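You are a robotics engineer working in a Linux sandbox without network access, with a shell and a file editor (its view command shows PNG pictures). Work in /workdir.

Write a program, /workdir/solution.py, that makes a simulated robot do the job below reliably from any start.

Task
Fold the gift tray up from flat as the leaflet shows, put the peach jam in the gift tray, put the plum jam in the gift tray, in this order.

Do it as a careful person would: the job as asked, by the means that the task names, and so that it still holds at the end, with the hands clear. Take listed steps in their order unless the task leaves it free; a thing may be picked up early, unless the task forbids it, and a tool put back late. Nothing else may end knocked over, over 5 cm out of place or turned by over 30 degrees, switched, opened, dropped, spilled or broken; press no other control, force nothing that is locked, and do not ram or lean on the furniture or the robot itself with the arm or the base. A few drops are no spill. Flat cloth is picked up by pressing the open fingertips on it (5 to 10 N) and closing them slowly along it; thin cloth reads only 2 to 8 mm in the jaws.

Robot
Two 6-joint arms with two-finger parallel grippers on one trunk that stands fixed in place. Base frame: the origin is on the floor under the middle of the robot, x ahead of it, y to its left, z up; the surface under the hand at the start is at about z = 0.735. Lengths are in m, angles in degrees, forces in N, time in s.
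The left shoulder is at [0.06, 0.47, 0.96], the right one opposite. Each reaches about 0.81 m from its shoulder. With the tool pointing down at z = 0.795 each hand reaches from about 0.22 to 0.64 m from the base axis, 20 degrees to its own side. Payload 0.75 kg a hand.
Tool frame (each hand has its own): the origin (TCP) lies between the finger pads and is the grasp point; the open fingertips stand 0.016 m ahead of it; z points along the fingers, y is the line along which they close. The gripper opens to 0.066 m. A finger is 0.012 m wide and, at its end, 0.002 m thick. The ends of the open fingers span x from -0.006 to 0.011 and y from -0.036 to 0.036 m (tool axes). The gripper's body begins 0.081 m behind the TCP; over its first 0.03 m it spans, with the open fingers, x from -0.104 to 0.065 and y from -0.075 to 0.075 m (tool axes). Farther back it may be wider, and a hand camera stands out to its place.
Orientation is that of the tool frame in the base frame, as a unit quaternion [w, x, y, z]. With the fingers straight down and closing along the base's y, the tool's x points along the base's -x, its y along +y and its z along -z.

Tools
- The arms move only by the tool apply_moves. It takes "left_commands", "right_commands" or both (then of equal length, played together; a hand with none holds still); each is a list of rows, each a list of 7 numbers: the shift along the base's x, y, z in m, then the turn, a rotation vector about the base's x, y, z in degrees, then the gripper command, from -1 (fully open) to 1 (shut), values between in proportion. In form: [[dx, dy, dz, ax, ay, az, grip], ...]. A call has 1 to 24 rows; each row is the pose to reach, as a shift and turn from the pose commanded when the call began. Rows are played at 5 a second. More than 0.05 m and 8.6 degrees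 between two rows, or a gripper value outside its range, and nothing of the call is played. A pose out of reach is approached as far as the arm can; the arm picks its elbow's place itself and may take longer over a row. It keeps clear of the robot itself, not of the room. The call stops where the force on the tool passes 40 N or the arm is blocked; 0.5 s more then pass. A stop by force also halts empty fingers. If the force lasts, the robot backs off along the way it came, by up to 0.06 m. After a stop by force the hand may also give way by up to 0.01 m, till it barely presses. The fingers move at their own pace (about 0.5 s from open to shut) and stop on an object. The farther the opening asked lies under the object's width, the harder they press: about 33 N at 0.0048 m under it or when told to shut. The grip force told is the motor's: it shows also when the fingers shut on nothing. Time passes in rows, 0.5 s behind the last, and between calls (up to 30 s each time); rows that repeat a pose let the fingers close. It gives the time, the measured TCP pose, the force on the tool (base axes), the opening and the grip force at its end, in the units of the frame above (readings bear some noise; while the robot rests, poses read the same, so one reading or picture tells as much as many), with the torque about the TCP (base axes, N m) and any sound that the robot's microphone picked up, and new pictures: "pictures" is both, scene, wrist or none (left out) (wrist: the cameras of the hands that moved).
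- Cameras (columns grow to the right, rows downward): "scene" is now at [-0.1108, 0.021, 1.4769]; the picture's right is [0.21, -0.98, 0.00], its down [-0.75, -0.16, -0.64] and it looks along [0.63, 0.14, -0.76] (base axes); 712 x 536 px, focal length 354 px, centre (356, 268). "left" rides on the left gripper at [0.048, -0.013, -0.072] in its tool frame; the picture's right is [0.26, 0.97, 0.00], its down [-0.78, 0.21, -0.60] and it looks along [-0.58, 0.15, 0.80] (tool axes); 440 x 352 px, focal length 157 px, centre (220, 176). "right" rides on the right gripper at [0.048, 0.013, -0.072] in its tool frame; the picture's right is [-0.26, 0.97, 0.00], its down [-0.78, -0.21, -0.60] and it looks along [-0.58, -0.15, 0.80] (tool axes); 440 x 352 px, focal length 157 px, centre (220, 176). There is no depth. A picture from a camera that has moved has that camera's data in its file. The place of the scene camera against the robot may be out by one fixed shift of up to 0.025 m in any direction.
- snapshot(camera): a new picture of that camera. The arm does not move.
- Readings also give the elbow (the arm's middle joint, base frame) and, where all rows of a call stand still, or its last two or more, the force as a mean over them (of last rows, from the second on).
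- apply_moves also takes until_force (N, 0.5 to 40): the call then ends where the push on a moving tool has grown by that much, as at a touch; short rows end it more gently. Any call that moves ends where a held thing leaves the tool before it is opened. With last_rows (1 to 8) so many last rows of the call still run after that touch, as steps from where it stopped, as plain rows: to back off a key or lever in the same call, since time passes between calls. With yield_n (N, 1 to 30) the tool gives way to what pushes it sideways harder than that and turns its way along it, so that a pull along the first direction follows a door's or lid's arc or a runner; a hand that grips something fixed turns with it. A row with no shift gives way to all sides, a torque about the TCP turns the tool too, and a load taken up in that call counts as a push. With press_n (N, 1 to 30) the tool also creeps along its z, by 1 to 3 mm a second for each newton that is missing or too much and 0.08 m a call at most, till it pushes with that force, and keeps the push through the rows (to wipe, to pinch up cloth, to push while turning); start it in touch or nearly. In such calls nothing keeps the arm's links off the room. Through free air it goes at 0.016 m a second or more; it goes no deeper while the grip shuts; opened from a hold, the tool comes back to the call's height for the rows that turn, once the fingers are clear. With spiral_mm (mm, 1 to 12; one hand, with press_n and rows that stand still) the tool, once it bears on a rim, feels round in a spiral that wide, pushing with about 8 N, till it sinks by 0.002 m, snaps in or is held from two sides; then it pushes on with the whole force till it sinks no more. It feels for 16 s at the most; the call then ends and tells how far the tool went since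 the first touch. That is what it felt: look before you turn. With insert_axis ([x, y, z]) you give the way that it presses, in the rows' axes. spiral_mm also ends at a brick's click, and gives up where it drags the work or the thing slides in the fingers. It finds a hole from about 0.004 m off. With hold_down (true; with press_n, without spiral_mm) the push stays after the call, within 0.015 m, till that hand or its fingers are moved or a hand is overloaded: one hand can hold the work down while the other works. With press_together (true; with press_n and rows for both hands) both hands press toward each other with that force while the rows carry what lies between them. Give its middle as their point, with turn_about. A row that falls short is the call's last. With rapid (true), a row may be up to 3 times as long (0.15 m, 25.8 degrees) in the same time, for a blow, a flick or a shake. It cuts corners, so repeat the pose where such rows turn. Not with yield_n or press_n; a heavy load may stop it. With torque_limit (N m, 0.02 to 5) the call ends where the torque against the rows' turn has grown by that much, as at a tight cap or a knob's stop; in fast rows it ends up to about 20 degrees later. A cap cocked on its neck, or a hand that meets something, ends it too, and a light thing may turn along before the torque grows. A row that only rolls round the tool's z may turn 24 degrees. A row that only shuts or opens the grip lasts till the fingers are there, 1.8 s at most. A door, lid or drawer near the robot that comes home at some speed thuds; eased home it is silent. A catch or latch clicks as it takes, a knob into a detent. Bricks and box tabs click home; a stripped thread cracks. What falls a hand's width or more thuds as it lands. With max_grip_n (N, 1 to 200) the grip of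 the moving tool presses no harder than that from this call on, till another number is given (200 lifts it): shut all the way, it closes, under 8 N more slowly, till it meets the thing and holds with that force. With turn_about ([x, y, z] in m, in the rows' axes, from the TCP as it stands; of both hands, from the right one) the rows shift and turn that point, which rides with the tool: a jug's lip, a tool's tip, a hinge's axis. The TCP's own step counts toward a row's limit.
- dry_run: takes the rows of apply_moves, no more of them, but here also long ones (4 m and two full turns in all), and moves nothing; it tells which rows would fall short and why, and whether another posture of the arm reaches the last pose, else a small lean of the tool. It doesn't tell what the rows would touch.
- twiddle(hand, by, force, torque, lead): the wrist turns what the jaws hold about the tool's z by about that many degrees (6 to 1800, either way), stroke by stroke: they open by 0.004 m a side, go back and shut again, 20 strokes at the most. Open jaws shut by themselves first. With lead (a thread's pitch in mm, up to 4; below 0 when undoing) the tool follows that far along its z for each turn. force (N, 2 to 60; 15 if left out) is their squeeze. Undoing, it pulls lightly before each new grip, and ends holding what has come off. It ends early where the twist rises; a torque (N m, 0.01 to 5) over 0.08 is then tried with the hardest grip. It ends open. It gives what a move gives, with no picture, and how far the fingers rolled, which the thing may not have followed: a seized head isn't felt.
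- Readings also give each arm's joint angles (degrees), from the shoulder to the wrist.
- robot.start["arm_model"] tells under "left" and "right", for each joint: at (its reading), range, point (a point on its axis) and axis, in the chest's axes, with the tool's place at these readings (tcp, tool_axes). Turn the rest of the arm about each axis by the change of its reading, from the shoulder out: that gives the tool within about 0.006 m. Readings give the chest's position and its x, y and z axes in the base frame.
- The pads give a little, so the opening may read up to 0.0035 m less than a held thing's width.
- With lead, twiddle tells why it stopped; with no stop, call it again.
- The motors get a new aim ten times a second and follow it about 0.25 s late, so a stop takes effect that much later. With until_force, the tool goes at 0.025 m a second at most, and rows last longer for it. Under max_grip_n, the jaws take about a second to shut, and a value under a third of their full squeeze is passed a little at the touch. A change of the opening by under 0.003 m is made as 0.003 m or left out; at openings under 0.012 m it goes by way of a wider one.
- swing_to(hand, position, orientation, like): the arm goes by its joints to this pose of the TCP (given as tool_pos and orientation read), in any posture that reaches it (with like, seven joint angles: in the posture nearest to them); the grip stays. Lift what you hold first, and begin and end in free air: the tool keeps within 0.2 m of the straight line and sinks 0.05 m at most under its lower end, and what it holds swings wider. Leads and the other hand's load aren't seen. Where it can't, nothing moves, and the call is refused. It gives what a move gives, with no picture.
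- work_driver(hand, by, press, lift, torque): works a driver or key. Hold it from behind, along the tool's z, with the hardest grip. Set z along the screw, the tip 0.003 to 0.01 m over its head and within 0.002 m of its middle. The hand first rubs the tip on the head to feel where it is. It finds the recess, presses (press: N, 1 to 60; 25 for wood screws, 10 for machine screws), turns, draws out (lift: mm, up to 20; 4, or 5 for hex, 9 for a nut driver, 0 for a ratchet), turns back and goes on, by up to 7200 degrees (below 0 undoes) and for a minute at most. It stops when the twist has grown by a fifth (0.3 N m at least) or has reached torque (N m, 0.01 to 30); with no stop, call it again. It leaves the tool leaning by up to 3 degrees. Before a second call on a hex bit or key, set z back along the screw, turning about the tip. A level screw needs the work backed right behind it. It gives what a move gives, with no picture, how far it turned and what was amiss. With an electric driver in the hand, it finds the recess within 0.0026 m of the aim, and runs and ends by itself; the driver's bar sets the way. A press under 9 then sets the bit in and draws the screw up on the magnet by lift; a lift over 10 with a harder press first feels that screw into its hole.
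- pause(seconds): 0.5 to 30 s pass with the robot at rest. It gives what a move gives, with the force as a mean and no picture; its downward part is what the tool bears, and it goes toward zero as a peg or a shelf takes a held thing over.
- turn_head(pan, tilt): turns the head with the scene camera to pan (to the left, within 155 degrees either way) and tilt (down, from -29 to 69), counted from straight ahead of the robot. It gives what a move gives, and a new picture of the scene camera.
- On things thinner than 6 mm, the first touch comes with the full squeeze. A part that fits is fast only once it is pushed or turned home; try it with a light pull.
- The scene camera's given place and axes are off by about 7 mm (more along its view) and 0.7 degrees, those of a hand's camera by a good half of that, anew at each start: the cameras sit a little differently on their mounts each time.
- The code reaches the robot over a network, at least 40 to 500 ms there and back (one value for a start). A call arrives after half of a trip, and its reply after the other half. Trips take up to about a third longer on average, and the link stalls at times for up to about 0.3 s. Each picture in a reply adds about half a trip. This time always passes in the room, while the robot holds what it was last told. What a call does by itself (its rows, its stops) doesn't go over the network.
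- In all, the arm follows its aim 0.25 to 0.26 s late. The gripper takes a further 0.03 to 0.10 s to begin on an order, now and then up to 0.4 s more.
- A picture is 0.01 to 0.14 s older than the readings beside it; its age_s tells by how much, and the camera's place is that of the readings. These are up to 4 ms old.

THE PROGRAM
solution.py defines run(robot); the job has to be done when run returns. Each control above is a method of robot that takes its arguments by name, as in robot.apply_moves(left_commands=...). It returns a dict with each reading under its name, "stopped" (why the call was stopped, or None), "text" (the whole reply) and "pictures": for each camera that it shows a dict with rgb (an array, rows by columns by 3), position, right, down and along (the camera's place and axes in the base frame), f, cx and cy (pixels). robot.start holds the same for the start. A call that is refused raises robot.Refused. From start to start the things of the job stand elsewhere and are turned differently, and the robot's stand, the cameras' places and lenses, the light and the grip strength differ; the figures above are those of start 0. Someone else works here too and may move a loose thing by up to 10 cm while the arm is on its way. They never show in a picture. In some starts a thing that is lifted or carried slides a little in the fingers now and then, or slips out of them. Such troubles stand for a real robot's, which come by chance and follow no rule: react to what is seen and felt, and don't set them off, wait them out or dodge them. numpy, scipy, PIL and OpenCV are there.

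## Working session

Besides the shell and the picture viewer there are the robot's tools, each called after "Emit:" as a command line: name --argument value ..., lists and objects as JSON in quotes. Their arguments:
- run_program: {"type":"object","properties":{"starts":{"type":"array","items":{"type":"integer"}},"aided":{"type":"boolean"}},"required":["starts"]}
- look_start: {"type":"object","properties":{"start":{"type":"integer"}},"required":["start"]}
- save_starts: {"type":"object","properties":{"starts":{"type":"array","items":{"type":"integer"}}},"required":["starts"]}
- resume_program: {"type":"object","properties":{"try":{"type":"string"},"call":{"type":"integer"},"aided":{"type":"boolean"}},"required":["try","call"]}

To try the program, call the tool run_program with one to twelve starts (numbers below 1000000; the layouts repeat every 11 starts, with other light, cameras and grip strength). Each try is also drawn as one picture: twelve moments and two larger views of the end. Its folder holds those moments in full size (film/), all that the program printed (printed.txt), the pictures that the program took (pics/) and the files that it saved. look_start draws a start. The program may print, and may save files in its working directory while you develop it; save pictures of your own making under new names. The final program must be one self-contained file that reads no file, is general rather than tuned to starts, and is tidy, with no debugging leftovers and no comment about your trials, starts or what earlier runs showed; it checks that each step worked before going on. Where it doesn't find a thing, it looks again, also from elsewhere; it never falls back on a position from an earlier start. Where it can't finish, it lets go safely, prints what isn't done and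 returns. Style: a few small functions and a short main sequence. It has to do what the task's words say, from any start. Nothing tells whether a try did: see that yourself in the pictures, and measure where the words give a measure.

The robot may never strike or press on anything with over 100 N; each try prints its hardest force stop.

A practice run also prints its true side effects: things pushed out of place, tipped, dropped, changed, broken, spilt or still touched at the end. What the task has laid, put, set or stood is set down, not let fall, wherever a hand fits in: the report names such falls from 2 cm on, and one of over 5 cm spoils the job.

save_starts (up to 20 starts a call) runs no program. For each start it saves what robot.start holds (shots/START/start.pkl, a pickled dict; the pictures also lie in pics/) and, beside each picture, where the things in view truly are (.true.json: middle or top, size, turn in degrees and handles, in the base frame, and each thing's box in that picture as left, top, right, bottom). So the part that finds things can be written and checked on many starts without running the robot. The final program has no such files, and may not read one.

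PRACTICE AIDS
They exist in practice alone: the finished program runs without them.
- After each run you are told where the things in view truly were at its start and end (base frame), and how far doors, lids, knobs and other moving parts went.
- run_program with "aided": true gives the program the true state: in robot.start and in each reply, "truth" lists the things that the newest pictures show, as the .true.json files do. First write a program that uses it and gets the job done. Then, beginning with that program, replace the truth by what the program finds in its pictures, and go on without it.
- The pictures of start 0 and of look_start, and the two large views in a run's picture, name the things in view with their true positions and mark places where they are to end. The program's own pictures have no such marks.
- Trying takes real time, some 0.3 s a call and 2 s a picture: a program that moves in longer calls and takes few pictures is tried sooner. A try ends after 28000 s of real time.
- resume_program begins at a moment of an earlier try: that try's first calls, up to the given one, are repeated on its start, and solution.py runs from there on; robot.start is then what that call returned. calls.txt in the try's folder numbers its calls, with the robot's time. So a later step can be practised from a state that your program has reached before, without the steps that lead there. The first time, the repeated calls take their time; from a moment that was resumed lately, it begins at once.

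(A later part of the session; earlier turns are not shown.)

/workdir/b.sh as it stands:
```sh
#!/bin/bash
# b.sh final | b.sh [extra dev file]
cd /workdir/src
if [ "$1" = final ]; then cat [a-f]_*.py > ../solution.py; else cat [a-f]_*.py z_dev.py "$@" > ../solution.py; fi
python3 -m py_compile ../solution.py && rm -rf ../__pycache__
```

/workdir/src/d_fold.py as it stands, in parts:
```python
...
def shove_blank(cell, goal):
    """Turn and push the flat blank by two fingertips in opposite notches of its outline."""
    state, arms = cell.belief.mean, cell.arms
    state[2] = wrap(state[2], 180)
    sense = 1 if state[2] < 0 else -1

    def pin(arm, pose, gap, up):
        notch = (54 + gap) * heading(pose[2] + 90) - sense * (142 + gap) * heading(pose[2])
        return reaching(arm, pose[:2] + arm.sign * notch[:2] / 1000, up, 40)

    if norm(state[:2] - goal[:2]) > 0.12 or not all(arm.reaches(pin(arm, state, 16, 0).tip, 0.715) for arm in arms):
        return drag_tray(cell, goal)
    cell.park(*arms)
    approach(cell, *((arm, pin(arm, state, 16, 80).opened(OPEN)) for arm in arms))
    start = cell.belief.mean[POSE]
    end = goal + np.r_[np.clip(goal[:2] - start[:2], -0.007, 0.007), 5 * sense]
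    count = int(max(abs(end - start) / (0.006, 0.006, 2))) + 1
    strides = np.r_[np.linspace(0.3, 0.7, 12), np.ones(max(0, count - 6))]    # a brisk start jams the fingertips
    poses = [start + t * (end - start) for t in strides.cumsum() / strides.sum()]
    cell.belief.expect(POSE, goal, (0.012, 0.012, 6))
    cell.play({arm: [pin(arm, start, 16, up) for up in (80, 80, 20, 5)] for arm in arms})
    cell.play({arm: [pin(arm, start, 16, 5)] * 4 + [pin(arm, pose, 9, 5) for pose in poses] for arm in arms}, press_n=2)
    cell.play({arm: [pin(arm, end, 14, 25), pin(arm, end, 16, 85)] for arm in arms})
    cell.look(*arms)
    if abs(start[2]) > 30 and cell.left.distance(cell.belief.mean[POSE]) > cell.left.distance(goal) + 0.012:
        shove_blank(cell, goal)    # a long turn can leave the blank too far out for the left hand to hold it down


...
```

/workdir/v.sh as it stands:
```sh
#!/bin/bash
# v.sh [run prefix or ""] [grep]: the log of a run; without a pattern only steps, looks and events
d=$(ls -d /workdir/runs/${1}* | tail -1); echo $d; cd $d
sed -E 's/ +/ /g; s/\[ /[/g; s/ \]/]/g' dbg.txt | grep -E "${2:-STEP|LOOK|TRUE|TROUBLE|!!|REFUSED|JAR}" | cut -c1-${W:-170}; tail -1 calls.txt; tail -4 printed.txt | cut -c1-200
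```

```bash
cd /workdir; for d in runs/132_*; do ./v.sh $(basename $d) "shove_blank \[.* 5\]|STEP|!!" | cut -c1-120 | grep -v fold_tray | head -30; done
```

```text
/workdir/runs/132_start372
STEP #4 shove_blank
 #10 l shove_blank [94 79 5] d [0 -2 -1] F16 w0.0 | (451 -143 -86) 
 #10 r shove_blank [-24 -246 5] d [0 0 1] F5 w0.0 | (451 -143 -86) 
 #13 l shove_blank [-163 57 5] d [15 -11 -1] F9 w0.0 | (421 -59 3) 
 #13 r shove_blank [149 -43 5] d [0 -3 3] F15 w0.0 | (421 -59 3) 
17 30.6 s snapshot
/workdir/runs/132_start384733
STEP #4 shove_blank
 #10 l shove_blank [84 144 5] d [-1 -1 -1] F8 w0.0 | (451 -83 -83) 
 #10 r shove_blank [-17 -186 5] d [0 0 0] F5 w0.0 | (451 -83 -83) 
 #13 l shove_blank [-163 57 5] d [6 -6 0] F11 w0.0 | (422 -66 1) 
 #13 r shove_blank [149 -43 5] d [1 -2 3] F15 w0.0 | (422 -66 1) 
17 32.8 s snapshot
/workdir/runs/132_start591198
STEP #4 shove_blank
 #10 l shove_blank [100 164 5] d [-1 2 -1] F18 w0.0 | (482 -60 -79) 
 #10 r shove_blank [23 -173 5] d [1 0 1] F5 w0.0 | (482 -60 -79) 
 #13 l shove_blank [-163 55 5] d [13 -1 -3] F23 w0.0 | (434 -76 -6) 
 #13 r shove_blank [149 -45 5] d [-1 -2 3] F11 w0.0 | (434 -76 -6) 
STEP #17 shove_blank
 #29 l shove_blank [-140 63 5] d [0 0 0] F5 w0.0 | (433 -77 -6) 
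 #29 r shove_blank [162 -106 5] d [0 1 0] F9 w0.0 | (433 -77 -6) 
 #30 l shove_blank [-163 57 5] d [9 -4 -1] F13 w0.0 | (422 -60 2) 
 #30 r shove_blank [149 -43 5] d [3 -2 3] F15 w0.0 | (422 -60 2) 
34 59.4 s snapshot
/workdir/runs/132_start714666
STEP #4 shove_blank
 #10 l shove_blank [-122 134 5] d [-1 -1 -1] F4 w0.0 | (420 -40 -18) 
 #10 r shove_blank [131 -103 5] d [1 0 1] F4 w0.0 | (420 -40 -18) 
 #11 l shove_blank [-160 43 5] d [2 -1 1] F14 w0.0 | (419 -57 0) 
 #11 r shove_blank [152 -57 5] d [2 0 -1] F16 w0.0 | (419 -57 0) 
15 22.5 s snapshot
/workdir/runs/132_start917629
STEP #4 shove_blank
 #10 l shove_blank [95 78 5] d [1 -1 0] F17 w0.0 | (451 -143 -86) 
 #10 r shove_blank [-22 -247 5] d [1 1 1] F5 w0.0 | (451 -143 -86) 
 #13 l shove_blank [-163 57 5] d [13 -10 -3] F14 w0.0 | (426 -115 -16) 
 #13 r shove_blank [149 -43 5] d [-2 -1 5] F14 w0.0 | (426 -115 -16) 
STEP #17 shove_blank
 #29 l shove_blank [-126 56 5] d [-2 2 -1] F3 w0.0 | (426 -115 -16) 
 #29 r shove_blank [142 -162 5] d [4 1 1] F5 w0.0 | (426 -115 -16) 
 #30 l shove_blank [-163 57 5] d [18 -8 -2] F15 w0.0 | (419 -70 2) 
 #30 r shove_blank [149 -43 5] d [5 -1 4] F9 w0.0 | (419 -70 2) 
 #31 r shove_blank [156 -49 85] d [1 -1 5] F7 w0.0 | (419 -69 2) 
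34 61.0 s snapshot
```

```bash
cd /workdir; sed -i 's/# a brisk start jams the fingertips/# gently at first, lest the fingers jam/' src/d_fold.py; ./b.sh final; cp solution.py dev/final_v4.py; awk 'length>120' solution.py; diff dev/final_v3.py solution.py
```

```text
895c895,897
<     poses = np.linspace(start, end, int(max(abs(end - start) / (0.006, 0.006, 2))) + 2)[1:]
---
>     count = int(max(abs(end - start) / (0.006, 0.006, 2))) + 1
>     strides = np.r_[np.linspace(0.3, 0.7, 12), np.ones(max(0, count - 6))]    # gently at first, lest the fingers jam
>     poses = [start + t * (end - start) for t in strides.cumsum() / strides.sum()]
```

Emit:
run_program --starts '[397727,670528,86737,786008,957268,1963,743540,771800,707770,353439,949706]'

```text
start 397727: the program ran to its end; ended at 588 s after 309 calls; force stops 0; side effects: none; picture: runs/133_start397727/film.png
truly, at the start (base frame, m): gift tray middle [0.42, -0.012, 0.736], turned -66.0 degrees; peach jam middle [0.559, 0.241, 0.782], turned 71.0 degrees; gift tray inside top [0.423, -0.01, 0.738], turned -66.0 degrees; plum jam middle [0.461, 0.292, 0.782], turned 51.0 degrees; small jam board middle [0.51, 0.267, 0.741], turned 63.0 degrees; gift tray left back ear middle [0.447, 0.126, 0.736], turned to 0.0 degrees (shut 90.0, open 0.0); gift tray left inner wall middle [0.345, 0.151, 0.736], turned to -0.0 degrees (shut 90.0, open 0.0); gift tray left wall top middle [0.358, 0.124, 0.736], turned to -0.0 degrees (shut 90.0, open 0.0); gift tray left outer wall middle [0.37, 0.097, 0.736], turned to 0.0 degrees (shut 90.0, open 0.0); gift tray front wall middle [0.344, -0.047, 0.736], turned to -0.0 degrees (shut 90.0, open 0.0); gift tray left front ear middle [0.298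, 0.058, 0.736], turned to -0.0 degrees (shut 90.0, open 0.0); gift tray back wall middle [0.495, 0.022, 0.736], turned to -0.0 degrees (shut 90.0, open 0.0); gift tray right front ear middle [0.393, -0.15, 0.736], turned to -0.0 degrees (shut 90.0, open 0.0); gift tray right outer wall middle [0.469, -0.121, 0.736], turned to 0.0 degrees (shut 90.0, open 0.0); gift tray right wall top middle [0.482, -0.148, 0.736], turned to -0.0 degrees (shut 90.0, open 0.0); gift tray right inner wall middle [0.494, -0.175, 0.736], turned to -0.0 degrees (shut 90.0, open 0.0)
truly, at the end (base frame, m): gift tray middle [0.344, -0.041, 0.736], turned -88.0 degrees; peach jam middle [0.346, -0.076, 0.773], turned 33.0 degrees; gift tray inside top [0.348, -0.041, 0.738], turned -88.0 degrees; plum jam middle [0.343, 0.0, 0.773], turned 16.0 degrees; small jam board middle [0.51, 0.266, 0.741], turned 63.0 degrees; gift tray right wall top middle [0.347, -0.131, 0.79], turned to 88.1 degrees (shut 90.0, open 0.0); gift tray right outer wall middle [0.347, -0.135, 0.763], turned to 89.5 degrees (shut 90.0, open 0.0); gift tray right inner wall middle [0.347, -0.127, 0.764], turned to 91.2 degrees (shut 90.0, open 0.0); gift tray right front ear middle [0.315, -0.132, 0.761], turned to 89.5 degrees (shut 90.0, open 0.0); gift tray left wall top middle [0.341, 0.049, 0.789], turned to 89.8 degrees (shut 90.0, open 0.0); gift tray left outer wall middle [0.341, 0.052, 0.763], turned to 89.5 degrees (shut 90.0, open 0.0); gift tray left inner wall middle [0.341, 0.045, 0.763], turned to 89.5 degrees (shut 90.0, open 0.0); gift tray back wall middle [0.401, -0.039, 0.763], turned to 89.4 degrees (shut 90.0, open 0.0)
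truly, parts that move: gift tray left back ear turns from 90 (shut) to 0 (open) degrees: 0 at the start, -72.3 to 144.8 on the way, 89.5 at the end; gift tray left inner wall turns from 90 (shut) to 0 (open) degrees: -0 at the start, -0 to 107.9 on the way, 89.5 at the end; gift tray left wall top turns from 90 (shut) to 0 (open) degrees: -0 at the start, -0.1 to 99.1 on the way, 89.8 at the end; gift tray left outer wall turns from 90 (shut) to 0 (open) degrees: 0 at the start, 0 to 90.5 on the way, 89.5 at the end; gift tray front wall turns from 90 (shut) to 0 (open) degrees: -0 at the start, -0 to 159 on the way, 90.4 at the end; gift tray left front ear turns from 90 (shut) to 0 (open) degrees: -0 at the start, -72.5 to 149.5 on the way, 89.5 at the end; gift tray back wall turns from 90 (shut) to 0 (open) degrees: -0 at the start, -0 to 159 on the way, 89.4 at the end; gift tray right front ear turns from 90 (shut) to 0 (open) degrees: -0 at the start, -72.5 to 145.2 on the way, 89.5 at the end
All done.

start 670528: the program ran to its end; ended at 595 s after 308 calls; force stops 0; side effects: none; picture: runs/133_start670528/film.png
truly, at the start (base frame, m): gift tray middle [0.464, -0.081, 0.736], turned -64.0 degrees; peach jam middle [0.624, 0.245, 0.782], turned 102.0 degrees; gift tray inside top [0.468, -0.08, 0.738], turned -64.0 degrees; plum jam middle [0.515, 0.237, 0.782], turned 82.0 degrees; gift tray front wall middle [0.389, -0.118, 0.736], turned to -0.0 degrees (shut 90.0, open 0.0); gift tray left front ear middle [0.341, -0.014, 0.736], turned to -0.0 degrees (shut 90.0, open 0.0); gift tray right front ear middle [0.44, -0.22, 0.736], turned to -0.0 degrees (shut 90.0, open 0.0); gift tray left outer wall middle [0.412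, 0.027, 0.736], turned to 0.0 degrees (shut 90.0, open 0.0); gift tray left wall top middle [0.399, 0.053, 0.736], turned to -0.0 degrees (shut 90.0, open 0.0); gift tray left inner wall middle [0.386, 0.08, 0.736], turned to -0.0 degrees (shut 90.0, open 0.0); gift tray right outer wall middle [0.516, -0.189, 0.736], turned to 0.0 degrees (shut 90.0, open 0.0); small jam board middle [0.569, 0.241, 0.741], turned 94.0 degrees; gift tray back wall middle [0.539, -0.045, 0.736], turned to -0.0 degrees (shut 90.0, open 0.0); gift tray right wall top middle [0.529, -0.216, 0.736], turned to -0.0 degrees (shut 90.0, open 0.0); gift tray left back ear middle [0.488, 0.057, 0.736], turned to 0.0 degrees (shut 90.0, open 0.0); gift tray right inner wall middle [0.542, -0.243, 0.736], turned to -0.0 degrees (shut 90.0, open 0.0)
truly, at the end (base frame, m): gift tray middle [0.35, -0.051, 0.736], turned -90.0 degrees; peach jam middle [0.35, -0.091, 0.773], turned 61.0 degrees; gift tray inside top [0.354, -0.051, 0.738], turned -90.0 degrees; plum jam middle [0.35, -0.011, 0.773], turned 50.0 degrees; gift tray right wall top middle [0.35, -0.141, 0.79], turned to 88.3 degrees (shut 90.0, open 0.0); gift tray right outer wall middle [0.35, -0.145, 0.763], turned to 89.5 degrees (shut 90.0, open 0.0); small jam board middle [0.569, 0.241, 0.741], turned 94.0 degrees; gift tray right inner wall middle [0.35, -0.137, 0.764], turned to 90.9 degrees (shut 90.0, open 0.0); gift tray right front ear middle [0.318, -0.141, 0.762], turned to 89.5 degrees (shut 90.0, open 0.0); gift tray left wall top middle [0.35, 0.039, 0.79], turned to 88.7 degrees (shut 90.0, open 0.0); gift tray left outer wall middle [0.35, 0.043, 0.763], turned to 89.5 degrees (shut 90.0, open 0.0); gift tray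 back wall middle [0.407, -0.051, 0.763], turned to 89.4 degrees (shut 90.0, open 0.0); gift tray front wall middle [0.293, -0.051, 0.763], turned to 90.2 degrees (shut 90.0, open 0.0)
truly, parts that move: gift tray front wall turns from 90 (shut) to 0 (open) degrees: -0 at the start, -0 to 159 on the way, 90.2 at the end; gift tray left front ear turns from 90 (shut) to 0 (open) degrees: -0 at the start, -72.5 to 147.1 on the way, 89.5 at the end; gift tray right front ear turns from 90 (shut) to 0 (open) degrees: -0 at the start, -72.5 to 145.2 on the way, 89.5 at the end; gift tray left outer wall turns from 90 (shut) to 0 (open) degrees: 0 at the start, 0 to 90.5 on the way, 89.5 at the end; gift tray left wall top turns from 90 (shut) to 0 (open) degrees: -0 at the start, -0.1 to 99.1 on the way, 88.7 at the end; gift tray left inner wall turns from 90 (shut) to 0 (open) degrees: -0 at the start, -0 to 109 on the way, 90.6 at the end; gift tray right outer wall turns from 90 (shut) to 0 (open) degrees: 0 at the start, 0 to 90.5 on the way, 89.5 at the end; gift tray back wall turns from 90 (shut) to 0 (open) degrees: -0 at the start, -0 to 156.6 on the way, 89.4 at the end
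All done.

start 86737: the program ran to its end; ended at 584 s after 307 calls; force stops 1, the hardest at 40 N; side effects: none; picture: runs/133_start86737/film.png
truly, at the start (base frame, m): gift tray middle [0.418, -0.121, 0.736], turned 35.0 degrees; peach jam middle [0.396, 0.23, 0.782], turned -37.0 degrees; gift tray inside top [0.416, -0.118, 0.738], turned 35.0 degrees; plum jam middle [0.475, 0.308, 0.782], turned -57.0 degrees; gift tray left back ear middle [0.278, -0.12, 0.736], turned to 0.0 degrees (shut 90.0, open 0.0); gift tray left outer wall middle [0.32, -0.19, 0.736], turned to 0.0 degrees (shut 90.0, open 0.0); gift tray left wall top middle [0.296, -0.207, 0.736], turned to -0.0 degrees (shut 90.0, open 0.0); gift tray back wall middle [0.37, -0.053, 0.736], turned to -0.0 degrees (shut 90.0, open 0.0); gift tray left inner wall middle [0.272, -0.224, 0.736], turned to -0.0 degrees (shut 90.0, open 0.0); gift tray left front ear middle [0.372, -0.254, 0.736], turned to -0.0 degrees (shut 90.0, open 0.0); gift tray front wall middle [0.466, -0.189, 0.736], turned to -0.0 degrees (shut 90.0, open 0.0); gift tray right back ear middle [0.465, 0.012, 0.736], turned to -0.0 degrees (shut 90.0, open 0.0); gift tray right outer wall middle [0.516, -0.051, 0.736], turned to 0.0 degrees (shut 90.0, open 0.0); small jam board middle [0.436, 0.269, 0.741], turned -45.0 degrees; gift tray right front ear middle [0.559, -0.121, 0.736], turned to -0.0 degrees (shut 90.0, open 0.0); gift tray right wall top middle [0.541, -0.034, 0.736], turned to -0.0 degrees (shut 90.0, open 0.0)
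truly, at the end (base frame, m): gift tray middle [0.353, -0.046, 0.736], turned -88.0 degrees; peach jam middle [0.358, -0.085, 0.773], turned -64.0 degrees; gift tray inside top [0.357, -0.046, 0.738], turned -88.0 degrees; plum jam middle [0.353, -0.01, 0.773], turned -94.0 degrees; small jam board middle [0.436, 0.269, 0.741], turned -45.0 degrees; gift tray right wall top middle [0.356, -0.136, 0.79], turned to 88.5 degrees (shut 90.0, open 0.0); gift tray right outer wall middle [0.356, -0.139, 0.763], turned to 89.5 degrees (shut 90.0, open 0.0); gift tray right front ear middle [0.324, -0.137, 0.762], turned to 89.5 degrees (shut 90.0, open 0.0); gift tray right inner wall middle [0.356, -0.132, 0.764], turned to 90.7 degrees (shut 90.0, open 0.0); gift tray left wall top middle [0.351, 0.045, 0.79], turned to 88.0 degrees (shut 90.0, open 0.0); gift tray left outer wall middle [0.351, 0.048, 0.763], turned to 89.5 degrees (shut 90.0, open 0.0); gift tray left inner wall middle [0.351, 0.041, 0.764], turned to 91.2 degrees (shut 90.0, open 0.0); gift tray back wall middle [0.41, -0.044, 0.763], turned to 89.4 degrees (shut 90.0, open 0.0); gift tray front wall middle [0.297, -0.047, 0.763], turned to 90.1 degrees (shut 90.0, open 0.0)
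truly, parts that move: gift tray left back ear turns from 90 (shut) to 0 (open) degrees: 0 at the start, -71.1 to 146.8 on the way, 89.5 at the end; gift tray left outer wall turns from 90 (shut) to 0 (open) degrees: 0 at the start, -0.1 to 90.5 on the way, 89.5 at the end; gift tray left wall top turns from 90 (shut) to 0 (open) degrees: -0 at the start, -0 to 99.1 on the way, 88 at the end; gift tray back wall turns from 90 (shut) to 0 (open) degrees: -0 at the start, -0 to 158.6 on the way, 89.4 at the end; gift tray left inner wall turns from 90 (shut) to 0 (open) degrees: -0 at the start, -0 to 109 on the way, 91.2 at the end; gift tray left front ear turns from 90 (shut) to 0 (open) degrees: -0 at the start, -68.8 to 145.1 on the way, 89.5 at the end; gift tray front wall turns from 90 (shut) to 0 (open) degrees: -0 at the start, -0 to 157.9 on the way, 90.1 at the end; gift tray right back ear turns from 90 (shut) to 0 (open) degrees: -0 at the start, -71.1 to 143.8 on the way, 89.5 at the end
Beginning anew: stopped in row 1 (left hand): the force on the tool passed its limit at 40 N (the readings are from after the stop); the commanded pose is now the measured one
All done.

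start 786008: the program ran to its end; ended at 680 s after 319 calls; force stops 1, the hardest at 40 N; side effects: none; picture: runs/133_start786008/film.png
truly, at the start (base frame, m): gift tray middle [0.482, -0.06, 0.736], turned -79.0 degrees; peach jam middle [0.546, 0.294, 0.782], turned 128.0 degrees; gift tray inside top [0.486, -0.059, 0.738], turned -79.0 degrees; plum jam middle [0.451, 0.239, 0.782], turned 108.0 degrees; gift tray front wall middle [0.401, -0.076, 0.736], turned to -0.0 degrees (shut 90.0, open 0.0); gift tray left inner wall middle [0.448, 0.116, 0.736], turned to -0.0 degrees (shut 90.0, open 0.0); small jam board middle [0.499, 0.266, 0.741], turned 120.0 degrees; gift tray left front ear middle [0.38, 0.037, 0.736], turned to -0.0 degrees (shut 90.0, open 0.0); gift tray left wall top middle [0.453, 0.087, 0.736], turned to -0.0 degrees (shut 90.0, open 0.0); gift tray right front ear middle [0.424, -0.188, 0.736], turned to -0.0 degrees (shut 90.0, open 0.0); gift tray left outer wall middle [0.459, 0.058, 0.736], turned to 0.0 degrees (shut 90.0, open 0.0); gift tray right outer wall middle [0.505, -0.178, 0.736], turned to 0.0 degrees (shut 90.0, open 0.0); gift tray right wall top middle [0.511, -0.207, 0.736], turned to -0.0 degrees (shut 90.0, open 0.0); gift tray left back ear middle [0.54, 0.068, 0.736], turned to 0.0 degrees (shut 90.0, open 0.0); gift tray back wall middle [0.564, -0.044, 0.736], turned to -0.0 degrees (shut 90.0, open 0.0); gift tray right inner wall middle [0.517, -0.236, 0.736], turned to -0.0 degrees (shut 90.0, open 0.0)
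truly, at the end (base frame, m): gift tray middle [0.353, -0.048, 0.736], turned -90.0 degrees; peach jam middle [0.349, -0.082, 0.773], turned 86.0 degrees; gift tray inside top [0.357, -0.047, 0.738], turned -90.0 degrees; plum jam middle [0.35, -0.007, 0.773], turned 80.0 degrees; small jam board middle [0.499, 0.266, 0.741], turned 120.0 degrees; gift tray right wall top middle [0.353, -0.138, 0.789], turned to 89.1 degrees (shut 90.0, open 0.0); gift tray right outer wall middle [0.353, -0.141, 0.763], turned to 89.5 degrees (shut 90.0, open 0.0); gift tray right inner wall middle [0.353, -0.134, 0.764], turned to 90.2 degrees (shut 90.0, open 0.0); gift tray right front ear middle [0.322, -0.138, 0.761], turned to 89.5 degrees (shut 90.0, open 0.0); gift tray left wall top middle [0.352, 0.043, 0.79], turned to 88.3 degrees (shut 90.0, open 0.0); gift tray left outer wall middle [0.352, 0.046, 0.763], turned to 89.5 degrees (shut 90.0, open 0.0); gift tray back wall middle [0.409, -0.047, 0.763], turned to 89.4 degrees (shut 90.0, open 0.0); gift tray left inner wall middle [0.352, 0.039, 0.764], turned to 90.9 degrees (shut 90.0, open 0.0); gift tray front wall middle [0.296, -0.048, 0.763], turned to 90.4 degrees (shut 90.0, open 0.0)
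truly, parts that move: gift tray front wall turns from 90 (shut) to 0 (open) degrees: -0 at the start, -0 to 158.9 on the way, 90.4 at the end; gift tray left inner wall turns from 90 (shut) to 0 (open) degrees: -0 at the start, -0 to 109.2 on the way, 90.9 at the end; gift tray left front ear turns from 90 (shut) to 0 (open) degrees: -0 at the start, -72.1 to 151 on the way, 89.5 at the end; gift tray left wall top turns from 90 (shut) to 0 (open) degrees: -0 at the start, -0 to 99 on the way, 88.3 at the end; gift tray right front ear turns from 90 (shut) to 0 (open) degrees: -0 at the start, -72.1 to 147 on the way, 89.5 at the end; gift tray left outer wall turns from 90 (shut) to 0 (open) degrees: 0 at the start, 0 to 90.5 on the way, 89.5 at the end; gift tray right outer wall turns from 90 (shut) to 0 (open) degrees: 0 at the start, 0 to 90.5 on the way, 89.5 at the end; gift tray right wall top turns from 90 (shut) to 0 (open) degrees: -0 at the start, -0 to 99.4 on the way, 89.1 at the end
Beginning anew: stopped in row 4 (left hand): the force on the tool passed its limit at 40 N (the readings are from after the stop); the commanded pose is now the measured one
All done.

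start 957268: the program ran to its end; ended at 694 s after 312 calls; force stops 0; side effects: none; picture: runs/133_start957268/film.png
truly, at the start (base frame, m): gift tray middle [0.496, -0.041, 0.736], turned -59.0 degrees; peach jam middle [0.385, 0.29, 0.782], turned -121.0 degrees; gift tray inside top [0.5, -0.039, 0.738], turned -59.0 degrees; plum jam middle [0.47, 0.22, 0.782], turned -141.0 degrees; gift tray front wall middle [0.425, -0.084, 0.736], turned to -0.0 degrees (shut 90.0, open 0.0); gift tray left front ear middle [0.367, 0.015, 0.736], turned to -0.0 degrees (shut 90.0, open 0.0); gift tray left outer wall middle [0.435, 0.062, 0.736], turned to 0.0 degrees (shut 90.0, open 0.0); gift tray right front ear middle [0.485, -0.181, 0.736], turned to -0.0 degrees (shut 90.0, open 0.0); gift tray left wall top middle [0.419, 0.087, 0.736], turned to -0.0 degrees (shut 90.0, open 0.0); small jam board middle [0.428, 0.255, 0.741], turned -129.0 degrees; gift tray left inner wall middle [0.404, 0.113, 0.736], turned to -0.0 degrees (shut 90.0, open 0.0); gift tray right outer wall middle [0.558, -0.144, 0.736], turned to 0.0 degrees (shut 90.0, open 0.0); gift tray back wall middle [0.568, 0.002, 0.736], turned to -0.0 degrees (shut 90.0, open 0.0); gift tray left back ear middle [0.508, 0.099, 0.736], turned to 0.0 degrees (shut 90.0, open 0.0); gift tray right wall top middle [0.573, -0.17, 0.736], turned to -0.0 degrees (shut 90.0, open 0.0); gift tray right inner wall middle [0.589, -0.195, 0.736], turned to -0.0 degrees (shut 90.0, open 0.0)
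truly, at the end (base frame, m): gift tray middle [0.343, -0.044, 0.736], turned -91.0 degrees; peach jam middle [0.346, -0.083, 0.773], turned -155.0 degrees; gift tray inside top [0.347, -0.044, 0.738], turned -91.0 degrees; plum jam middle [0.344, -0.006, 0.773], turned -169.0 degrees; small jam board middle [0.428, 0.255, 0.741], turned -129.0 degrees; gift tray right wall top middle [0.342, -0.135, 0.79], turned to 88.3 degrees (shut 90.0, open 0.0); gift tray right outer wall middle [0.341, -0.138, 0.763], turned to 89.5 degrees (shut 90.0, open 0.0); gift tray right inner wall middle [0.342, -0.131, 0.764], turned to 91.0 degrees (shut 90.0, open 0.0); gift tray right front ear middle [0.31, -0.134, 0.762], turned to 89.5 degrees (shut 90.0, open 0.0); gift tray left wall top middle [0.345, 0.046, 0.79], turned to 88.0 degrees (shut 90.0, open 0.0); gift tray left outer wall middle [0.345, 0.049, 0.763], turned to 89.5 degrees (shut 90.0, open 0.0); gift tray back wall middle [0.4, -0.046, 0.763], turned to 89.4 degrees (shut 90.0, open 0.0); gift tray left inner wall middle [0.345, 0.042, 0.764], turned to 91.3 degrees (shut 90.0, open 0.0)
truly, parts that move: gift tray front wall turns from 90 (shut) to 0 (open) degrees: -0 at the start, -0 to 158.3 on the way, 90.2 at the end; gift tray left front ear turns from 90 (shut) to 0 (open) degrees: -0 at the start, -70.3 to 148.1 on the way, 89.5 at the end; gift tray left outer wall turns from 90 (shut) to 0 (open) degrees: 0 at the start, -0.3 to 90.5 on the way, 89.5 at the end; gift tray right front ear turns from 90 (shut) to 0 (open) degrees: -0 at the start, -70.3 to 143.3 on the way, 89.5 at the end; gift tray left wall top turns from 90 (shut) to 0 (open) degrees: -0 at the start, -0.1 to 99.3 on the way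, 88 at the end; gift tray left inner wall turns from 90 (shut) to 0 (open) degrees: -0 at the start, -0 to 108.2 on the way, 91.3 at the end; gift tray right outer wall turns from 90 (shut) to 0 (open) degrees: 0 at the start, 0 to 90.5 on the way, 89.5 at the end; gift tray back wall turns from 90 (shut) to 0 (open) degrees: -0 at the start, -0 to 158.9 on the way, 89.4 at the end
All done.

start 1963: the program ran to its end; ended at 714 s after 376 calls; force stops 2, the hardest at 40 N; side effects: none; picture: runs/133_start1963/film.png
truly, at the start (base frame, m): gift tray middle [0.441, -0.145, 0.736], turned 56.0 degrees; peach jam middle [0.42, 0.238, 0.782], turned -74.0 degrees; gift tray inside top [0.438, -0.143, 0.738], turned 56.0 degrees; plum jam middle [0.529, 0.253, 0.782], turned -94.0 degrees; gift tray back wall middle [0.373, -0.098, 0.736], turned to -0.0 degrees (shut 90.0, open 0.0); gift tray left back ear middle [0.309, -0.194, 0.736], turned to 0.0 degrees (shut 90.0, open 0.0); small jam board middle [0.475, 0.245, 0.741], turned -82.0 degrees; gift tray left outer wall middle [0.374, -0.244, 0.736], turned to 0.0 degrees (shut 90.0, open 0.0); gift tray right back ear middle [0.438, -0.004, 0.736], turned to -0.0 degrees (shut 90.0, open 0.0); gift tray left wall top middle [0.357, -0.269, 0.736], turned to -0.0 degrees (shut 90.0, open 0.0); gift tray left inner wall middle [0.341, -0.293, 0.736], turned to -0.0 degrees (shut 90.0, open 0.0); gift tray right outer wall middle [0.509, -0.046, 0.736], turned to 0.0 degrees (shut 90.0, open 0.0); gift tray front wall middle [0.51, -0.192, 0.736], turned to -0.0 degrees (shut 90.0, open 0.0); gift tray left front ear middle [0.445, -0.286, 0.736], turned to -0.0 degrees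 (shut 90.0, open 0.0); gift tray right wall top middle [0.526, -0.021, 0.736], turned to -0.0 degrees (shut 90.0, open 0.0); gift tray right inner wall middle [0.542, 0.003, 0.736], turned to -0.0 degrees (shut 90.0, open 0.0)
truly, at the end (base frame, m): gift tray middle [0.35, -0.045, 0.736], turned -90.0 degrees; peach jam middle [0.349, -0.08, 0.773], turned -98.0 degrees; gift tray inside top [0.354, -0.045, 0.738], turned -90.0 degrees; plum jam middle [0.351, -0.007, 0.773], turned -127.0 degrees; small jam board middle [0.475, 0.245, 0.741], turned -82.0 degrees; gift tray right wall top middle [0.35, -0.136, 0.79], turned to 87.8 degrees (shut 90.0, open 0.0); gift tray right outer wall middle [0.35, -0.139, 0.763], turned to 89.5 degrees (shut 90.0, open 0.0); gift tray right inner wall middle [0.35, -0.132, 0.764], turned to 91.4 degrees (shut 90.0, open 0.0); gift tray right front ear middle [0.318, -0.135, 0.762], turned to 89.5 degrees (shut 90.0, open 0.0); gift tray left wall top middle [0.35, 0.045, 0.79], turned to 88.2 degrees (shut 90.0, open 0.0); gift tray left outer wall middle [0.35, 0.048, 0.763], turned to 89.5 degrees (shut 90.0, open 0.0); gift tray left inner wall middle [0.35, 0.041, 0.764], turned to 91.0 degrees (shut 90.0, open 0.0); gift tray back wall middle [0.407, -0.045, 0.763], turned to 89.4 degrees (shut 90.0, open 0.0)
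truly, parts that move: gift tray back wall turns from 90 (shut) to 0 (open) degrees: -0 at the start, -0 to 159.2 on the way, 89.4 at the end; gift tray left back ear turns from 90 (shut) to 0 (open) degrees: 0 at the start, -73.2 to 147.7 on the way, 89.5 at the end; gift tray left outer wall turns from 90 (shut) to 0 (open) degrees: 0 at the start, 0 to 90.5 on the way, 89.5 at the end; gift tray right back ear turns from 90 (shut) to 0 (open) degrees: -0 at the start, -73.2 to 148.5 on the way, 89.5 at the end; gift tray left wall top turns from 90 (shut) to 0 (open) degrees: -0 at the start, -0.1 to 98.5 on the way, 88.2 at the end; gift tray left inner wall turns from 90 (shut) to 0 (open) degrees: -0 at the start, -0 to 110.2 on the way, 91 at the end; gift tray right outer wall turns from 90 (shut) to 0 (open) degrees: 0 at the start, 0 to 90.5 on the way, 89.5 at the end; gift tray front wall turns from 90 (shut) to 0 (open) degrees: -0 at the start, -0 to 157.9 on the way, 90.2 at the end
Beginning anew: stopped in row 4 (left hand): the force on the tool passed its limit at 40 N (the readings are from after the stop); the commanded pose is now the measured one
Beginning anew: stopped in row 4 (left hand): the force on the tool passed its limit at 40 N (the readings are from after the stop); the commanded pose is now the measured one
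All done.

start 743540: the program ran to its end; ended at 618 s after 306 calls; force stops 0; side effects: none; picture: runs/133_start743540/film.png
truly, at the start (base frame, m): gift tray middle [0.468, -0.049, 0.736], turned 126.0 degrees; peach jam middle [0.601, 0.229, 0.782], turned 91.0 degrees; gift tray inside top [0.465, -0.052, 0.738], turned 126.0 degrees; plum jam middle [0.492, 0.242, 0.782], turned 71.0 degrees; gift tray back wall middle [0.401, -0.099, 0.736], turned to -0.0 degrees (shut 90.0, open 0.0); gift tray right back ear middle [0.334, -0.006, 0.736], turned to -0.0 degrees (shut 90.0, open 0.0); gift tray left back ear middle [0.47, -0.19, 0.736], turned to 0.0 degrees (shut 90.0, open 0.0); gift tray right outer wall middle [0.397, 0.047, 0.736], turned to 0.0 degrees (shut 90.0, open 0.0); gift tray right wall top middle [0.379, 0.071, 0.736], turned to -0.0 degrees (shut 90.0, open 0.0); gift tray right inner wall middle [0.362, 0.095, 0.736], turned to -0.0 degrees (shut 90.0, open 0.0); gift tray left outer wall middle [0.539, -0.146, 0.736], turned to 0.0 degrees (shut 90.0, open 0.0); gift tray front wall middle [0.535, 0.0, 0.736], turned to -0.0 degrees (shut 90.0, open 0.0); gift tray left wall top middle [0.557, -0.17, 0.736], turned to -0.0 degrees (shut 90.0, open 0.0); gift tray right front ear middle [0.466, 0.091, 0.736], turned to -0.0 degrees (shut 90.0, open 0.0); gift tray left inner wall middle [0.574, -0.194, 0.736], turned to -0.0 degrees (shut 90.0, open 0.0); gift tray left front ear middle [0.602, -0.093, 0.736], turned to -0.0 degrees (shut 90.0, open 0.0)
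truly, at the end (base frame, m): gift tray middle [0.345, -0.053, 0.736], turned 90.0 degrees; peach jam middle [0.343, -0.091, 0.773], turned 52.0 degrees; gift tray inside top [0.341, -0.053, 0.738], turned 90.0 degrees; plum jam middle [0.343, -0.015, 0.773], turned 39.0 degrees; gift tray left wall top middle [0.345, -0.143, 0.79], turned to 88.1 degrees (shut 90.0, open 0.0); small jam board middle [0.546, 0.236, 0.741], turned 83.0 degrees; gift tray left outer wall middle [0.345, -0.146, 0.763], turned to 89.5 degrees (shut 90.0, open 0.0); gift tray left inner wall middle [0.345, -0.139, 0.764], turned to 91.2 degrees (shut 90.0, open 0.0); gift tray left back ear middle [0.313, -0.143, 0.762], turned to 89.5 degrees (shut 90.0, open 0.0); gift tray right wall top middle [0.345, 0.038, 0.79], turned to 88.4 degrees (shut 90.0, open 0.0); gift tray right outer wall middle [0.345, 0.041, 0.763], turned to 89.5 degrees (shut 90.0, open 0.0); gift tray front wall middle [0.402, -0.053, 0.763], turned to 89.4 degrees (shut 90.0, open 0.0); gift tray right inner wall middle [0.345, 0.034, 0.764], turned to 90.8 degrees (shut 90.0, open 0.0); gift tray back wall middle [0.288, -0.052, 0.763], turned to 90.1 degrees (shut 90.0, open 0.0)
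truly, parts that move: gift tray back wall turns from 90 (shut) to 0 (open) degrees: -0 at the start, -0 to 155.4 on the way, 90.1 at the end; gift tray right back ear turns from 90 (shut) to 0 (open) degrees: -0 at the start, -60.7 to 145 on the way, 89.5 at the end; gift tray left back ear turns from 90 (shut) to 0 (open) degrees: 0 at the start, -60.7 to 144.8 on the way, 89.5 at the end; gift tray right outer wall turns from 90 (shut) to 0 (open) degrees: 0 at the start, 0 to 90.5 on the way, 89.5 at the end; gift tray right wall top turns from 90 (shut) to 0 (open) degrees: -0 at the start, -0 to 98.7 on the way, 88.4 at the end; gift tray right inner wall turns from 90 (shut) to 0 (open) degrees: -0 at the start, -0 to 109.5 on the way, 90.8 at the end; gift tray left outer wall turns from 90 (shut) to 0 (open) degrees: 0 at the start, 0 to 90.5 on the way, 89.5 at the end; gift tray front wall turns from 90 (shut) to 0 (open) degrees: -0 at the start, -0 to 149.4 on the way, 89.4 at the end
All done.

start 771800: the program ran to its end; ended at 580 s after 291 calls; force stops 1, the hardest at 40 N; side effects: none; picture: runs/133_start771800/film.png
truly, at the start (base frame, m): gift tray middle [0.42, -0.04, 0.736], turned 162.0 degrees; peach jam middle [0.447, 0.326, 0.782], turned -121.0 degrees; gift tray inside top [0.419, -0.044, 0.738], turned 162.0 degrees; plum jam middle [0.532, 0.256, 0.782], turned -141.0 degrees; gift tray right outer wall middle [0.306, -0.003, 0.736], turned to 0.0 degrees (shut 90.0, open 0.0); gift tray right back ear middle [0.286, -0.082, 0.736], turned to -0.0 degrees (shut 90.0, open 0.0); gift tray back wall middle [0.394, -0.119, 0.736], turned to -0.0 degrees (shut 90.0, open 0.0); gift tray right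 wall top middle [0.278, 0.007, 0.736], turned to -0.0 degrees (shut 90.0, open 0.0); gift tray right inner wall middle [0.25, 0.016, 0.736], turned to -0.0 degrees (shut 90.0, open 0.0); small jam board middle [0.49, 0.291, 0.741], turned -129.0 degrees; gift tray right front ear middle [0.337, 0.073, 0.736], turned to -0.0 degrees (shut 90.0, open 0.0); gift tray front wall middle [0.447, 0.039, 0.736], turned to -0.0 degrees (shut 90.0, open 0.0); gift tray left back ear middle [0.503, -0.154, 0.736], turned to 0.0 degrees (shut 90.0, open 0.0); gift tray left outer wall middle [0.534, -0.078, 0.736], turned to 0.0 degrees (shut 90.0, open 0.0); gift tray left front ear middle [0.555, 0.001, 0.736], turned to -0.0 degrees (shut 90.0, open 0.0); gift tray left wall top middle [0.562, -0.088, 0.736], turned to -0.0 degrees (shut 90.0, open 0.0)
truly, at the end (base frame, m): gift tray middle [0.349, -0.045, 0.736], turned 90.0 degrees; peach jam middle [0.346, -0.077, 0.773], turned -164.0 degrees; gift tray inside top [0.345, -0.045, 0.738], turned 90.0 degrees; plum jam middle [0.349, -0.008, 0.773], turned -176.0 degrees; small jam board middle [0.49, 0.291, 0.741], turned -129.0 degrees; gift tray left wall top middle [0.349, -0.136, 0.79], turned to 88.2 degrees (shut 90.0, open 0.0); gift tray left outer wall middle [0.349, -0.139, 0.763], turned to 89.5 degrees (shut 90.0, open 0.0); gift tray left inner wall middle [0.349, -0.132, 0.764], turned to 91.0 degrees (shut 90.0, open 0.0); gift tray left back ear middle [0.318, -0.135, 0.761], turned to 89.5 degrees (shut 90.0, open 0.0); gift tray right wall top middle [0.349, 0.045, 0.789], turned to 89.0 degrees (shut 90.0, open 0.0); gift tray right outer wall middle [0.349, 0.048, 0.763], turned to 89.5 degrees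 (shut 90.0, open 0.0); gift tray front wall middle [0.406, -0.045, 0.763], turned to 89.4 degrees (shut 90.0, open 0.0); gift tray back wall middle [0.293, -0.045, 0.763], turned to 90.3 degrees (shut 90.0, open 0.0); gift tray right inner wall middle [0.349, 0.041, 0.764], turned to 90.2 degrees (shut 90.0, open 0.0)
truly, parts that move: gift tray right outer wall turns from 90 (shut) to 0 (open) degrees: 0 at the start, 0 to 90.5 on the way, 89.5 at the end; gift tray right back ear turns from 90 (shut) to 0 (open) degrees: -0 at the start, -65.6 to 147.2 on the way, 89.5 at the end; gift tray back wall turns from 90 (shut) to 0 (open) degrees: -0 at the start, -0 to 156.9 on the way, 90.3 at the end; gift tray right wall top turns from 90 (shut) to 0 (open) degrees: -0 at the start, -0 to 99 on the way, 89 at the end; gift tray right inner wall turns from 90 (shut) to 0 (open) degrees: -0 at the start, -0 to 109.6 on the way, 90.2 at the end; gift tray right front ear turns from 90 (shut) to 0 (open) degrees: -0 at the start, -43.2 to 145.1 on the way, 89.5 at the end; gift tray front wall turns from 90 (shut) to 0 (open) degrees: -0 at the start, -0 to 150.6 on the way, 89.4 at the end; gift tray left back ear turns from 90 (shut) to 0 (open) degrees: 0 at the start, -65.6 to 145.8 on the way, 89.5 at the end
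Beginning anew: stopped in row 4 (left hand): the force on the tool passed its limit at 40 N (the readings are from after the stop); the commanded pose is now the measured one
All done.

start 707770: the program ran to its end; ended at 661 s after 306 calls; force stops 0; side effects: none; picture: runs/133_start707770/film.png
truly, at the start (base frame, m): gift tray middle [0.451, -0.083, 0.736], turned 97.0 degrees; peach jam middle [0.389, 0.352, 0.782], turned -138.0 degrees; gift tray inside top [0.447, -0.084, 0.738], turned 97.0 degrees; plum jam middle [0.451, 0.261, 0.782], turned -158.0 degrees; small jam board middle [0.42, 0.306, 0.741], turned -146.0 degrees; gift tray back wall middle [0.369, -0.094, 0.736], turned to -0.0 degrees (shut 90.0, open 0.0); gift tray left back ear middle [0.385, -0.207, 0.736], turned to 0.0 degrees (shut 90.0, open 0.0); gift tray right back ear middle [0.355, 0.02, 0.736], turned to -0.0 degrees (shut 90.0, open 0.0); gift tray left outer wall middle [0.467, -0.202, 0.736], turned to 0.0 degrees (shut 90.0, open 0.0); gift tray left wall top middle [0.47, -0.232, 0.736], turned to -0.0 degrees (shut 90.0, open 0.0); gift tray right outer wall middle [0.436, 0.036, 0.736], turned to 0.0 degrees (shut 90.0, open 0.0); gift tray right inner wall middle [0.428, 0.095, 0.736], turned to -0.0 degrees (shut 90.0, open 0.0); gift tray left inner wall middle [0.474, -0.261, 0.736], turned to -0.0 degrees (shut 90.0, open 0.0); gift tray front wall middle [0.534, -0.072, 0.736], turned to -0.0 degrees (shut 90.0, open 0.0); gift tray right wall top middle [0.432, 0.066, 0.736], turned to -0.0 degrees (shut 90.0, open 0.0); gift tray left front ear middle [0.547, -0.186, 0.736], turned to -0.0 degrees (shut 90.0, open 0.0)
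truly, at the end (base frame, m): gift tray middle [0.344, -0.048, 0.736], turned 90.0 degrees; peach jam middle [0.342, -0.082, 0.773], turned 177.0 degrees; gift tray inside top [0.34, -0.048, 0.738], turned 90.0 degrees; plum jam middle [0.342, -0.008, 0.773], turned 171.0 degrees; small jam board middle [0.42, 0.306, 0.741], turned -146.0 degrees; gift tray left wall top middle [0.344, -0.138, 0.789], turned to 89.2 degrees (shut 90.0, open 0.0); gift tray left outer wall middle [0.344, -0.141, 0.763], turned to 89.5 degrees (shut 90.0, open 0.0); gift tray left inner wall middle [0.344, -0.134, 0.763], turned to 90.1 degrees (shut 90.0, open 0.0); gift tray left back ear middle [0.312, -0.138, 0.762], turned to 89.5 degrees (shut 90.0, open 0.0); gift tray right wall top middle [0.343, 0.043, 0.789], turned to 89.5 degrees (shut 90.0, open 0.0); gift tray right outer wall middle [0.343, 0.046, 0.763], turned to 89.5 degrees (shut 90.0, open 0.0); gift tray front wall middle [0.4, -0.047, 0.763], turned to 89.4 degrees (shut 90.0, open 0.0); gift tray right inner wall middle [0.343, 0.039, 0.763], turned to 89.7 degrees (shut 90.0, open 0.0); gift tray back wall middle [0.287, -0.048, 0.763], turned to 90.2 degrees (shut 90.0, open 0.0)
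truly, parts that move: gift tray back wall turns from 90 (shut) to 0 (open) degrees: -0 at the start, -0 to 155.3 on the way, 90.2 at the end; gift tray left back ear turns from 90 (shut) to 0 (open) degrees: 0 at the start, -60.4 to 141.6 on the way, 89.5 at the end; gift tray right back ear turns from 90 (shut) to 0 (open) degrees: -0 at the start, -60.4 to 144.1 on the way, 89.5 at the end; gift tray left outer wall turns from 90 (shut) to 0 (open) degrees: 0 at the start, 0 to 90.5 on the way, 89.5 at the end; gift tray left wall top turns from 90 (shut) to 0 (open) degrees: -0 at the start, -0 to 98.9 on the way, 89.2 at the end; gift tray right outer wall turns from 90 (shut) to 0 (open) degrees: 0 at the start, 0 to 90.5 on the way, 89.5 at the end; gift tray right inner wall turns from 90 (shut) to 0 (open) degrees: -0 at the start, -0 to 109 on the way, 89.7 at the end; gift tray left inner wall turns from 90 (shut) to 0 (open) degrees: -0 at the start, -0 to 109.4 on the way, 90.1 at the end
All done.

start 353439: the program ran to its end; ended at 559 s after 289 calls; force stops 0; side effects: none; picture: runs/133_start353439/film.png
truly, at the start (base frame, m): gift tray middle [0.451, -0.143, 0.736], turned -86.0 degrees; peach jam middle [0.42, 0.232, 0.782], turned -79.0 degrees; gift tray inside top [0.455, -0.143, 0.738], turned -86.0 degrees; plum jam middle [0.529, 0.239, 0.782], turned -99.0 degrees; gift tray front wall middle [0.368, -0.148, 0.736], turned to -0.0 degrees (shut 90.0, open 0.0); gift tray left front ear middle [0.363, -0.034, 0.736], turned to -0.0 degrees (shut 90.0, open 0.0); gift tray right front ear middle [0.377, -0.263, 0.736], turned to -0.0 degrees (shut 90.0, open 0.0); gift tray left outer wall middle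 [0.444, -0.023, 0.736], turned to 0.0 degrees (shut 90.0, open 0.0); gift tray left wall top middle [0.442, 0.006, 0.736], turned to -0.0 degrees (shut 90.0, open 0.0); gift tray left inner wall middle [0.44, 0.036, 0.736], turned to -0.0 degrees (shut 90.0, open 0.0); gift tray right outer wall middle [0.459, -0.263, 0.736], turned to 0.0 degrees (shut 90.0, open 0.0); gift tray back wall middle [0.534, -0.138, 0.736], turned to -0.0 degrees (shut 90.0, open 0.0); gift tray right wall top middle [0.46, -0.293, 0.736], turned to -0.0 degrees (shut 90.0, open 0.0); small jam board middle [0.475, 0.235, 0.741], turned -87.0 degrees; gift tray left back ear middle [0.526, -0.024, 0.736], turned to 0.0 degrees (shut 90.0, open 0.0); gift tray right inner wall middle [0.462, -0.322, 0.736], turned to -0.0 degrees (shut 90.0, open 0.0)
truly, at the end (base frame, m): gift tray middle [0.35, -0.048, 0.736], turned -92.0 degrees; peach jam middle [0.348, -0.082, 0.773], turned -108.0 degrees; gift tray inside top [0.354, -0.048, 0.738], turned -92.0 degrees; plum jam middle [0.35, -0.007, 0.773], turned -131.0 degrees; small jam board middle [0.474, 0.235, 0.741], turned -87.0 degrees; gift tray right wall top middle [0.348, -0.138, 0.79], turned to 88.6 degrees (shut 90.0, open 0.0); gift tray right outer wall middle [0.347, -0.141, 0.763], turned to 89.5 degrees (shut 90.0, open 0.0); gift tray right inner wall middle [0.348, -0.134, 0.764], turned to 90.7 degrees (shut 90.0, open 0.0); gift tray right front ear middle [0.316, -0.137, 0.762], turned to 89.5 degrees (shut 90.0, open 0.0); gift tray left wall top middle [0.353, 0.042, 0.79], turned to 87.8 degrees (shut 90.0, open 0.0); gift tray left outer wall middle [0.353, 0.046, 0.763], turned to 89.5 degrees (shut 90.0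, open 0.0); gift tray back wall middle [0.407, -0.05, 0.763], turned to 89.4 degrees (shut 90.0, open 0.0); gift tray left inner wall middle [0.353, 0.038, 0.764], turned to 91.4 degrees (shut 90.0, open 0.0)
truly, parts that move: gift tray front wall turns from 90 (shut) to 0 (open) degrees: -0 at the start, -0 to 154.3 on the way, 90.1 at the end; gift tray left front ear turns from 90 (shut) to 0 (open) degrees: -0 at the start, -57 to 144.7 on the way, 89.5 at the end; gift tray right front ear turns from 90 (shut) to 0 (open) degrees: -0 at the start, -57 to 143.4 on the way, 89.5 at the end; gift tray left outer wall turns from 90 (shut) to 0 (open) degrees: 0 at the start, 0 to 90.5 on the way, 89.5 at the end; gift tray left wall top turns from 90 (shut) to 0 (open) degrees: -0 at the start, -0.2 to 99.3 on the way, 87.8 at the end; gift tray left inner wall turns from 90 (shut) to 0 (open) degrees: -0 at the start, -0 to 108.8 on the way, 91.4 at the end; gift tray right outer wall turns from 90 (shut) to 0 (open) degrees: 0 at the start, 0 to 90.5 on the way, 89.5 at the end; gift tray back wall turns from 90 (shut) to 0 (open) degrees: -0 at the start, -0 to 158.4 on the way, 89.4 at the end
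All done.

start 949706: the program ran to its end; ended at 661 s after 295 calls; force stops 0; side effects: none; picture: runs/133_start949706/film.png
truly, at the start (base frame, m): gift tray middle [0.462, -0.069, 0.736], turned -54.0 degrees; peach jam middle [0.392, 0.224, 0.782], turned -37.0 degrees; gift tray inside top [0.465, -0.067, 0.738], turned -54.0 degrees; plum jam middle [0.469, 0.303, 0.782], turned -57.0 degrees; small jam board middle [0.431, 0.263, 0.741], turned -45.0 degrees; gift tray left front ear middle [0.328, -0.024, 0.736], turned to -0.0 degrees (shut 90.0, open 0.0); gift tray front wall middle [0.395, -0.118, 0.736], turned to -0.0 degrees (shut 90.0, open 0.0); gift tray left outer wall middle [0.391, 0.028, 0.736], turned to 0.0 degrees (shut 90.0, open 0.0); gift tray left inner wall middle [0.357, 0.076, 0.736], turned to -0.0 degrees (shut 90.0, open 0.0); gift tray left wall top middle [0.374, 0.052, 0.736], turned to -0.0 degrees (shut 90.0, open 0.0); gift tray left back ear middle [0.461, 0.072, 0.736], turned to 0.0 degrees (shut 90.0, open 0.0); gift tray right front ear middle [0.463, -0.21, 0.736], turned to -0.0 degrees (shut 90.0, open 0.0); gift tray back wall middle [0.529, -0.02, 0.736], turned to -0.0 degrees (shut 90.0, open 0.0); gift tray right outer wall middle [0.532, -0.166, 0.736], turned to 0.0 degrees (shut 90.0, open 0.0); gift tray right wall top middle [0.55, -0.19, 0.736], turned to -0.0 degrees (shut 90.0, open 0.0)
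truly, at the end (base frame, m): gift tray middle [0.346, -0.046, 0.736], turned -90.0 degrees; peach jam middle [0.348, -0.085, 0.773], turned -63.0 degrees; gift tray inside top [0.35, -0.046, 0.738], turned -90.0 degrees; plum jam middle [0.346, -0.009, 0.773], turned -93.0 degrees; small jam board middle [0.431, 0.263, 0.741], turned -45.0 degrees; gift tray right wall top middle [0.347, -0.136, 0.79], turned to 88.4 degrees (shut 90.0, open 0.0); gift tray right outer wall middle [0.347, -0.139, 0.763], turned to 89.5 degrees (shut 90.0, open 0.0); gift tray right inner wall middle [0.347, -0.132, 0.764], turned to 90.8 degrees (shut 90.0, open 0.0); gift tray right front ear middle [0.315, -0.136, 0.762], turned to 89.5 degrees (shut 90.0, open 0.0); gift tray left wall top middle [0.346, 0.044, 0.79], turned to 88.9 degrees (shut 90.0, open 0.0); gift tray left outer wall middle [0.346, 0.048, 0.763], turned to 89.5 degrees (shut 90.0, open 0.0); gift tray left inner wall middle [0.346, 0.041, 0.764], turned to 90.3 degrees (shut 90.0, open 0.0); gift tray back wall middle [0.403, -0.046, 0.763], turned to 89.4 degrees (shut 90.0, open 0.0)
truly, parts that move: gift tray left front ear turns from 90 (shut) to 0 (open) degrees: -0 at the start, -73.4 to 146.5 on the way, 89.5 at the end; gift tray front wall turns from 90 (shut) to 0 (open) degrees: -0 at the start, -0 to 159.3 on the way, 90.2 at the end; gift tray left outer wall turns from 90 (shut) to 0 (open) degrees: 0 at the start, 0 to 90.5 on the way, 89.5 at the end; gift tray left inner wall turns from 90 (shut) to 0 (open) degrees: -0 at the start, -0 to 109.3 on the way, 90.3 at the end; gift tray left wall top turns from 90 (shut) to 0 (open) degrees: -0 at the start, -0 to 99.3 on the way, 88.9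 at the end; gift tray left back ear turns from 90 (shut) to 0 (open) degrees: 0 at the start, -64.6 to 147.3 on the way, 89.5 at the end; gift tray right front ear turns from 90 (shut) to 0 (open) degrees: -0 at the start, -73.4 to 144.6 on the way, 89.5 at the end; gift tray back wall turns from 90 (shut) to 0 (open) degrees: -0 at the start, -0 to 156.6 on the way, 89.4 at the end
All done.
```

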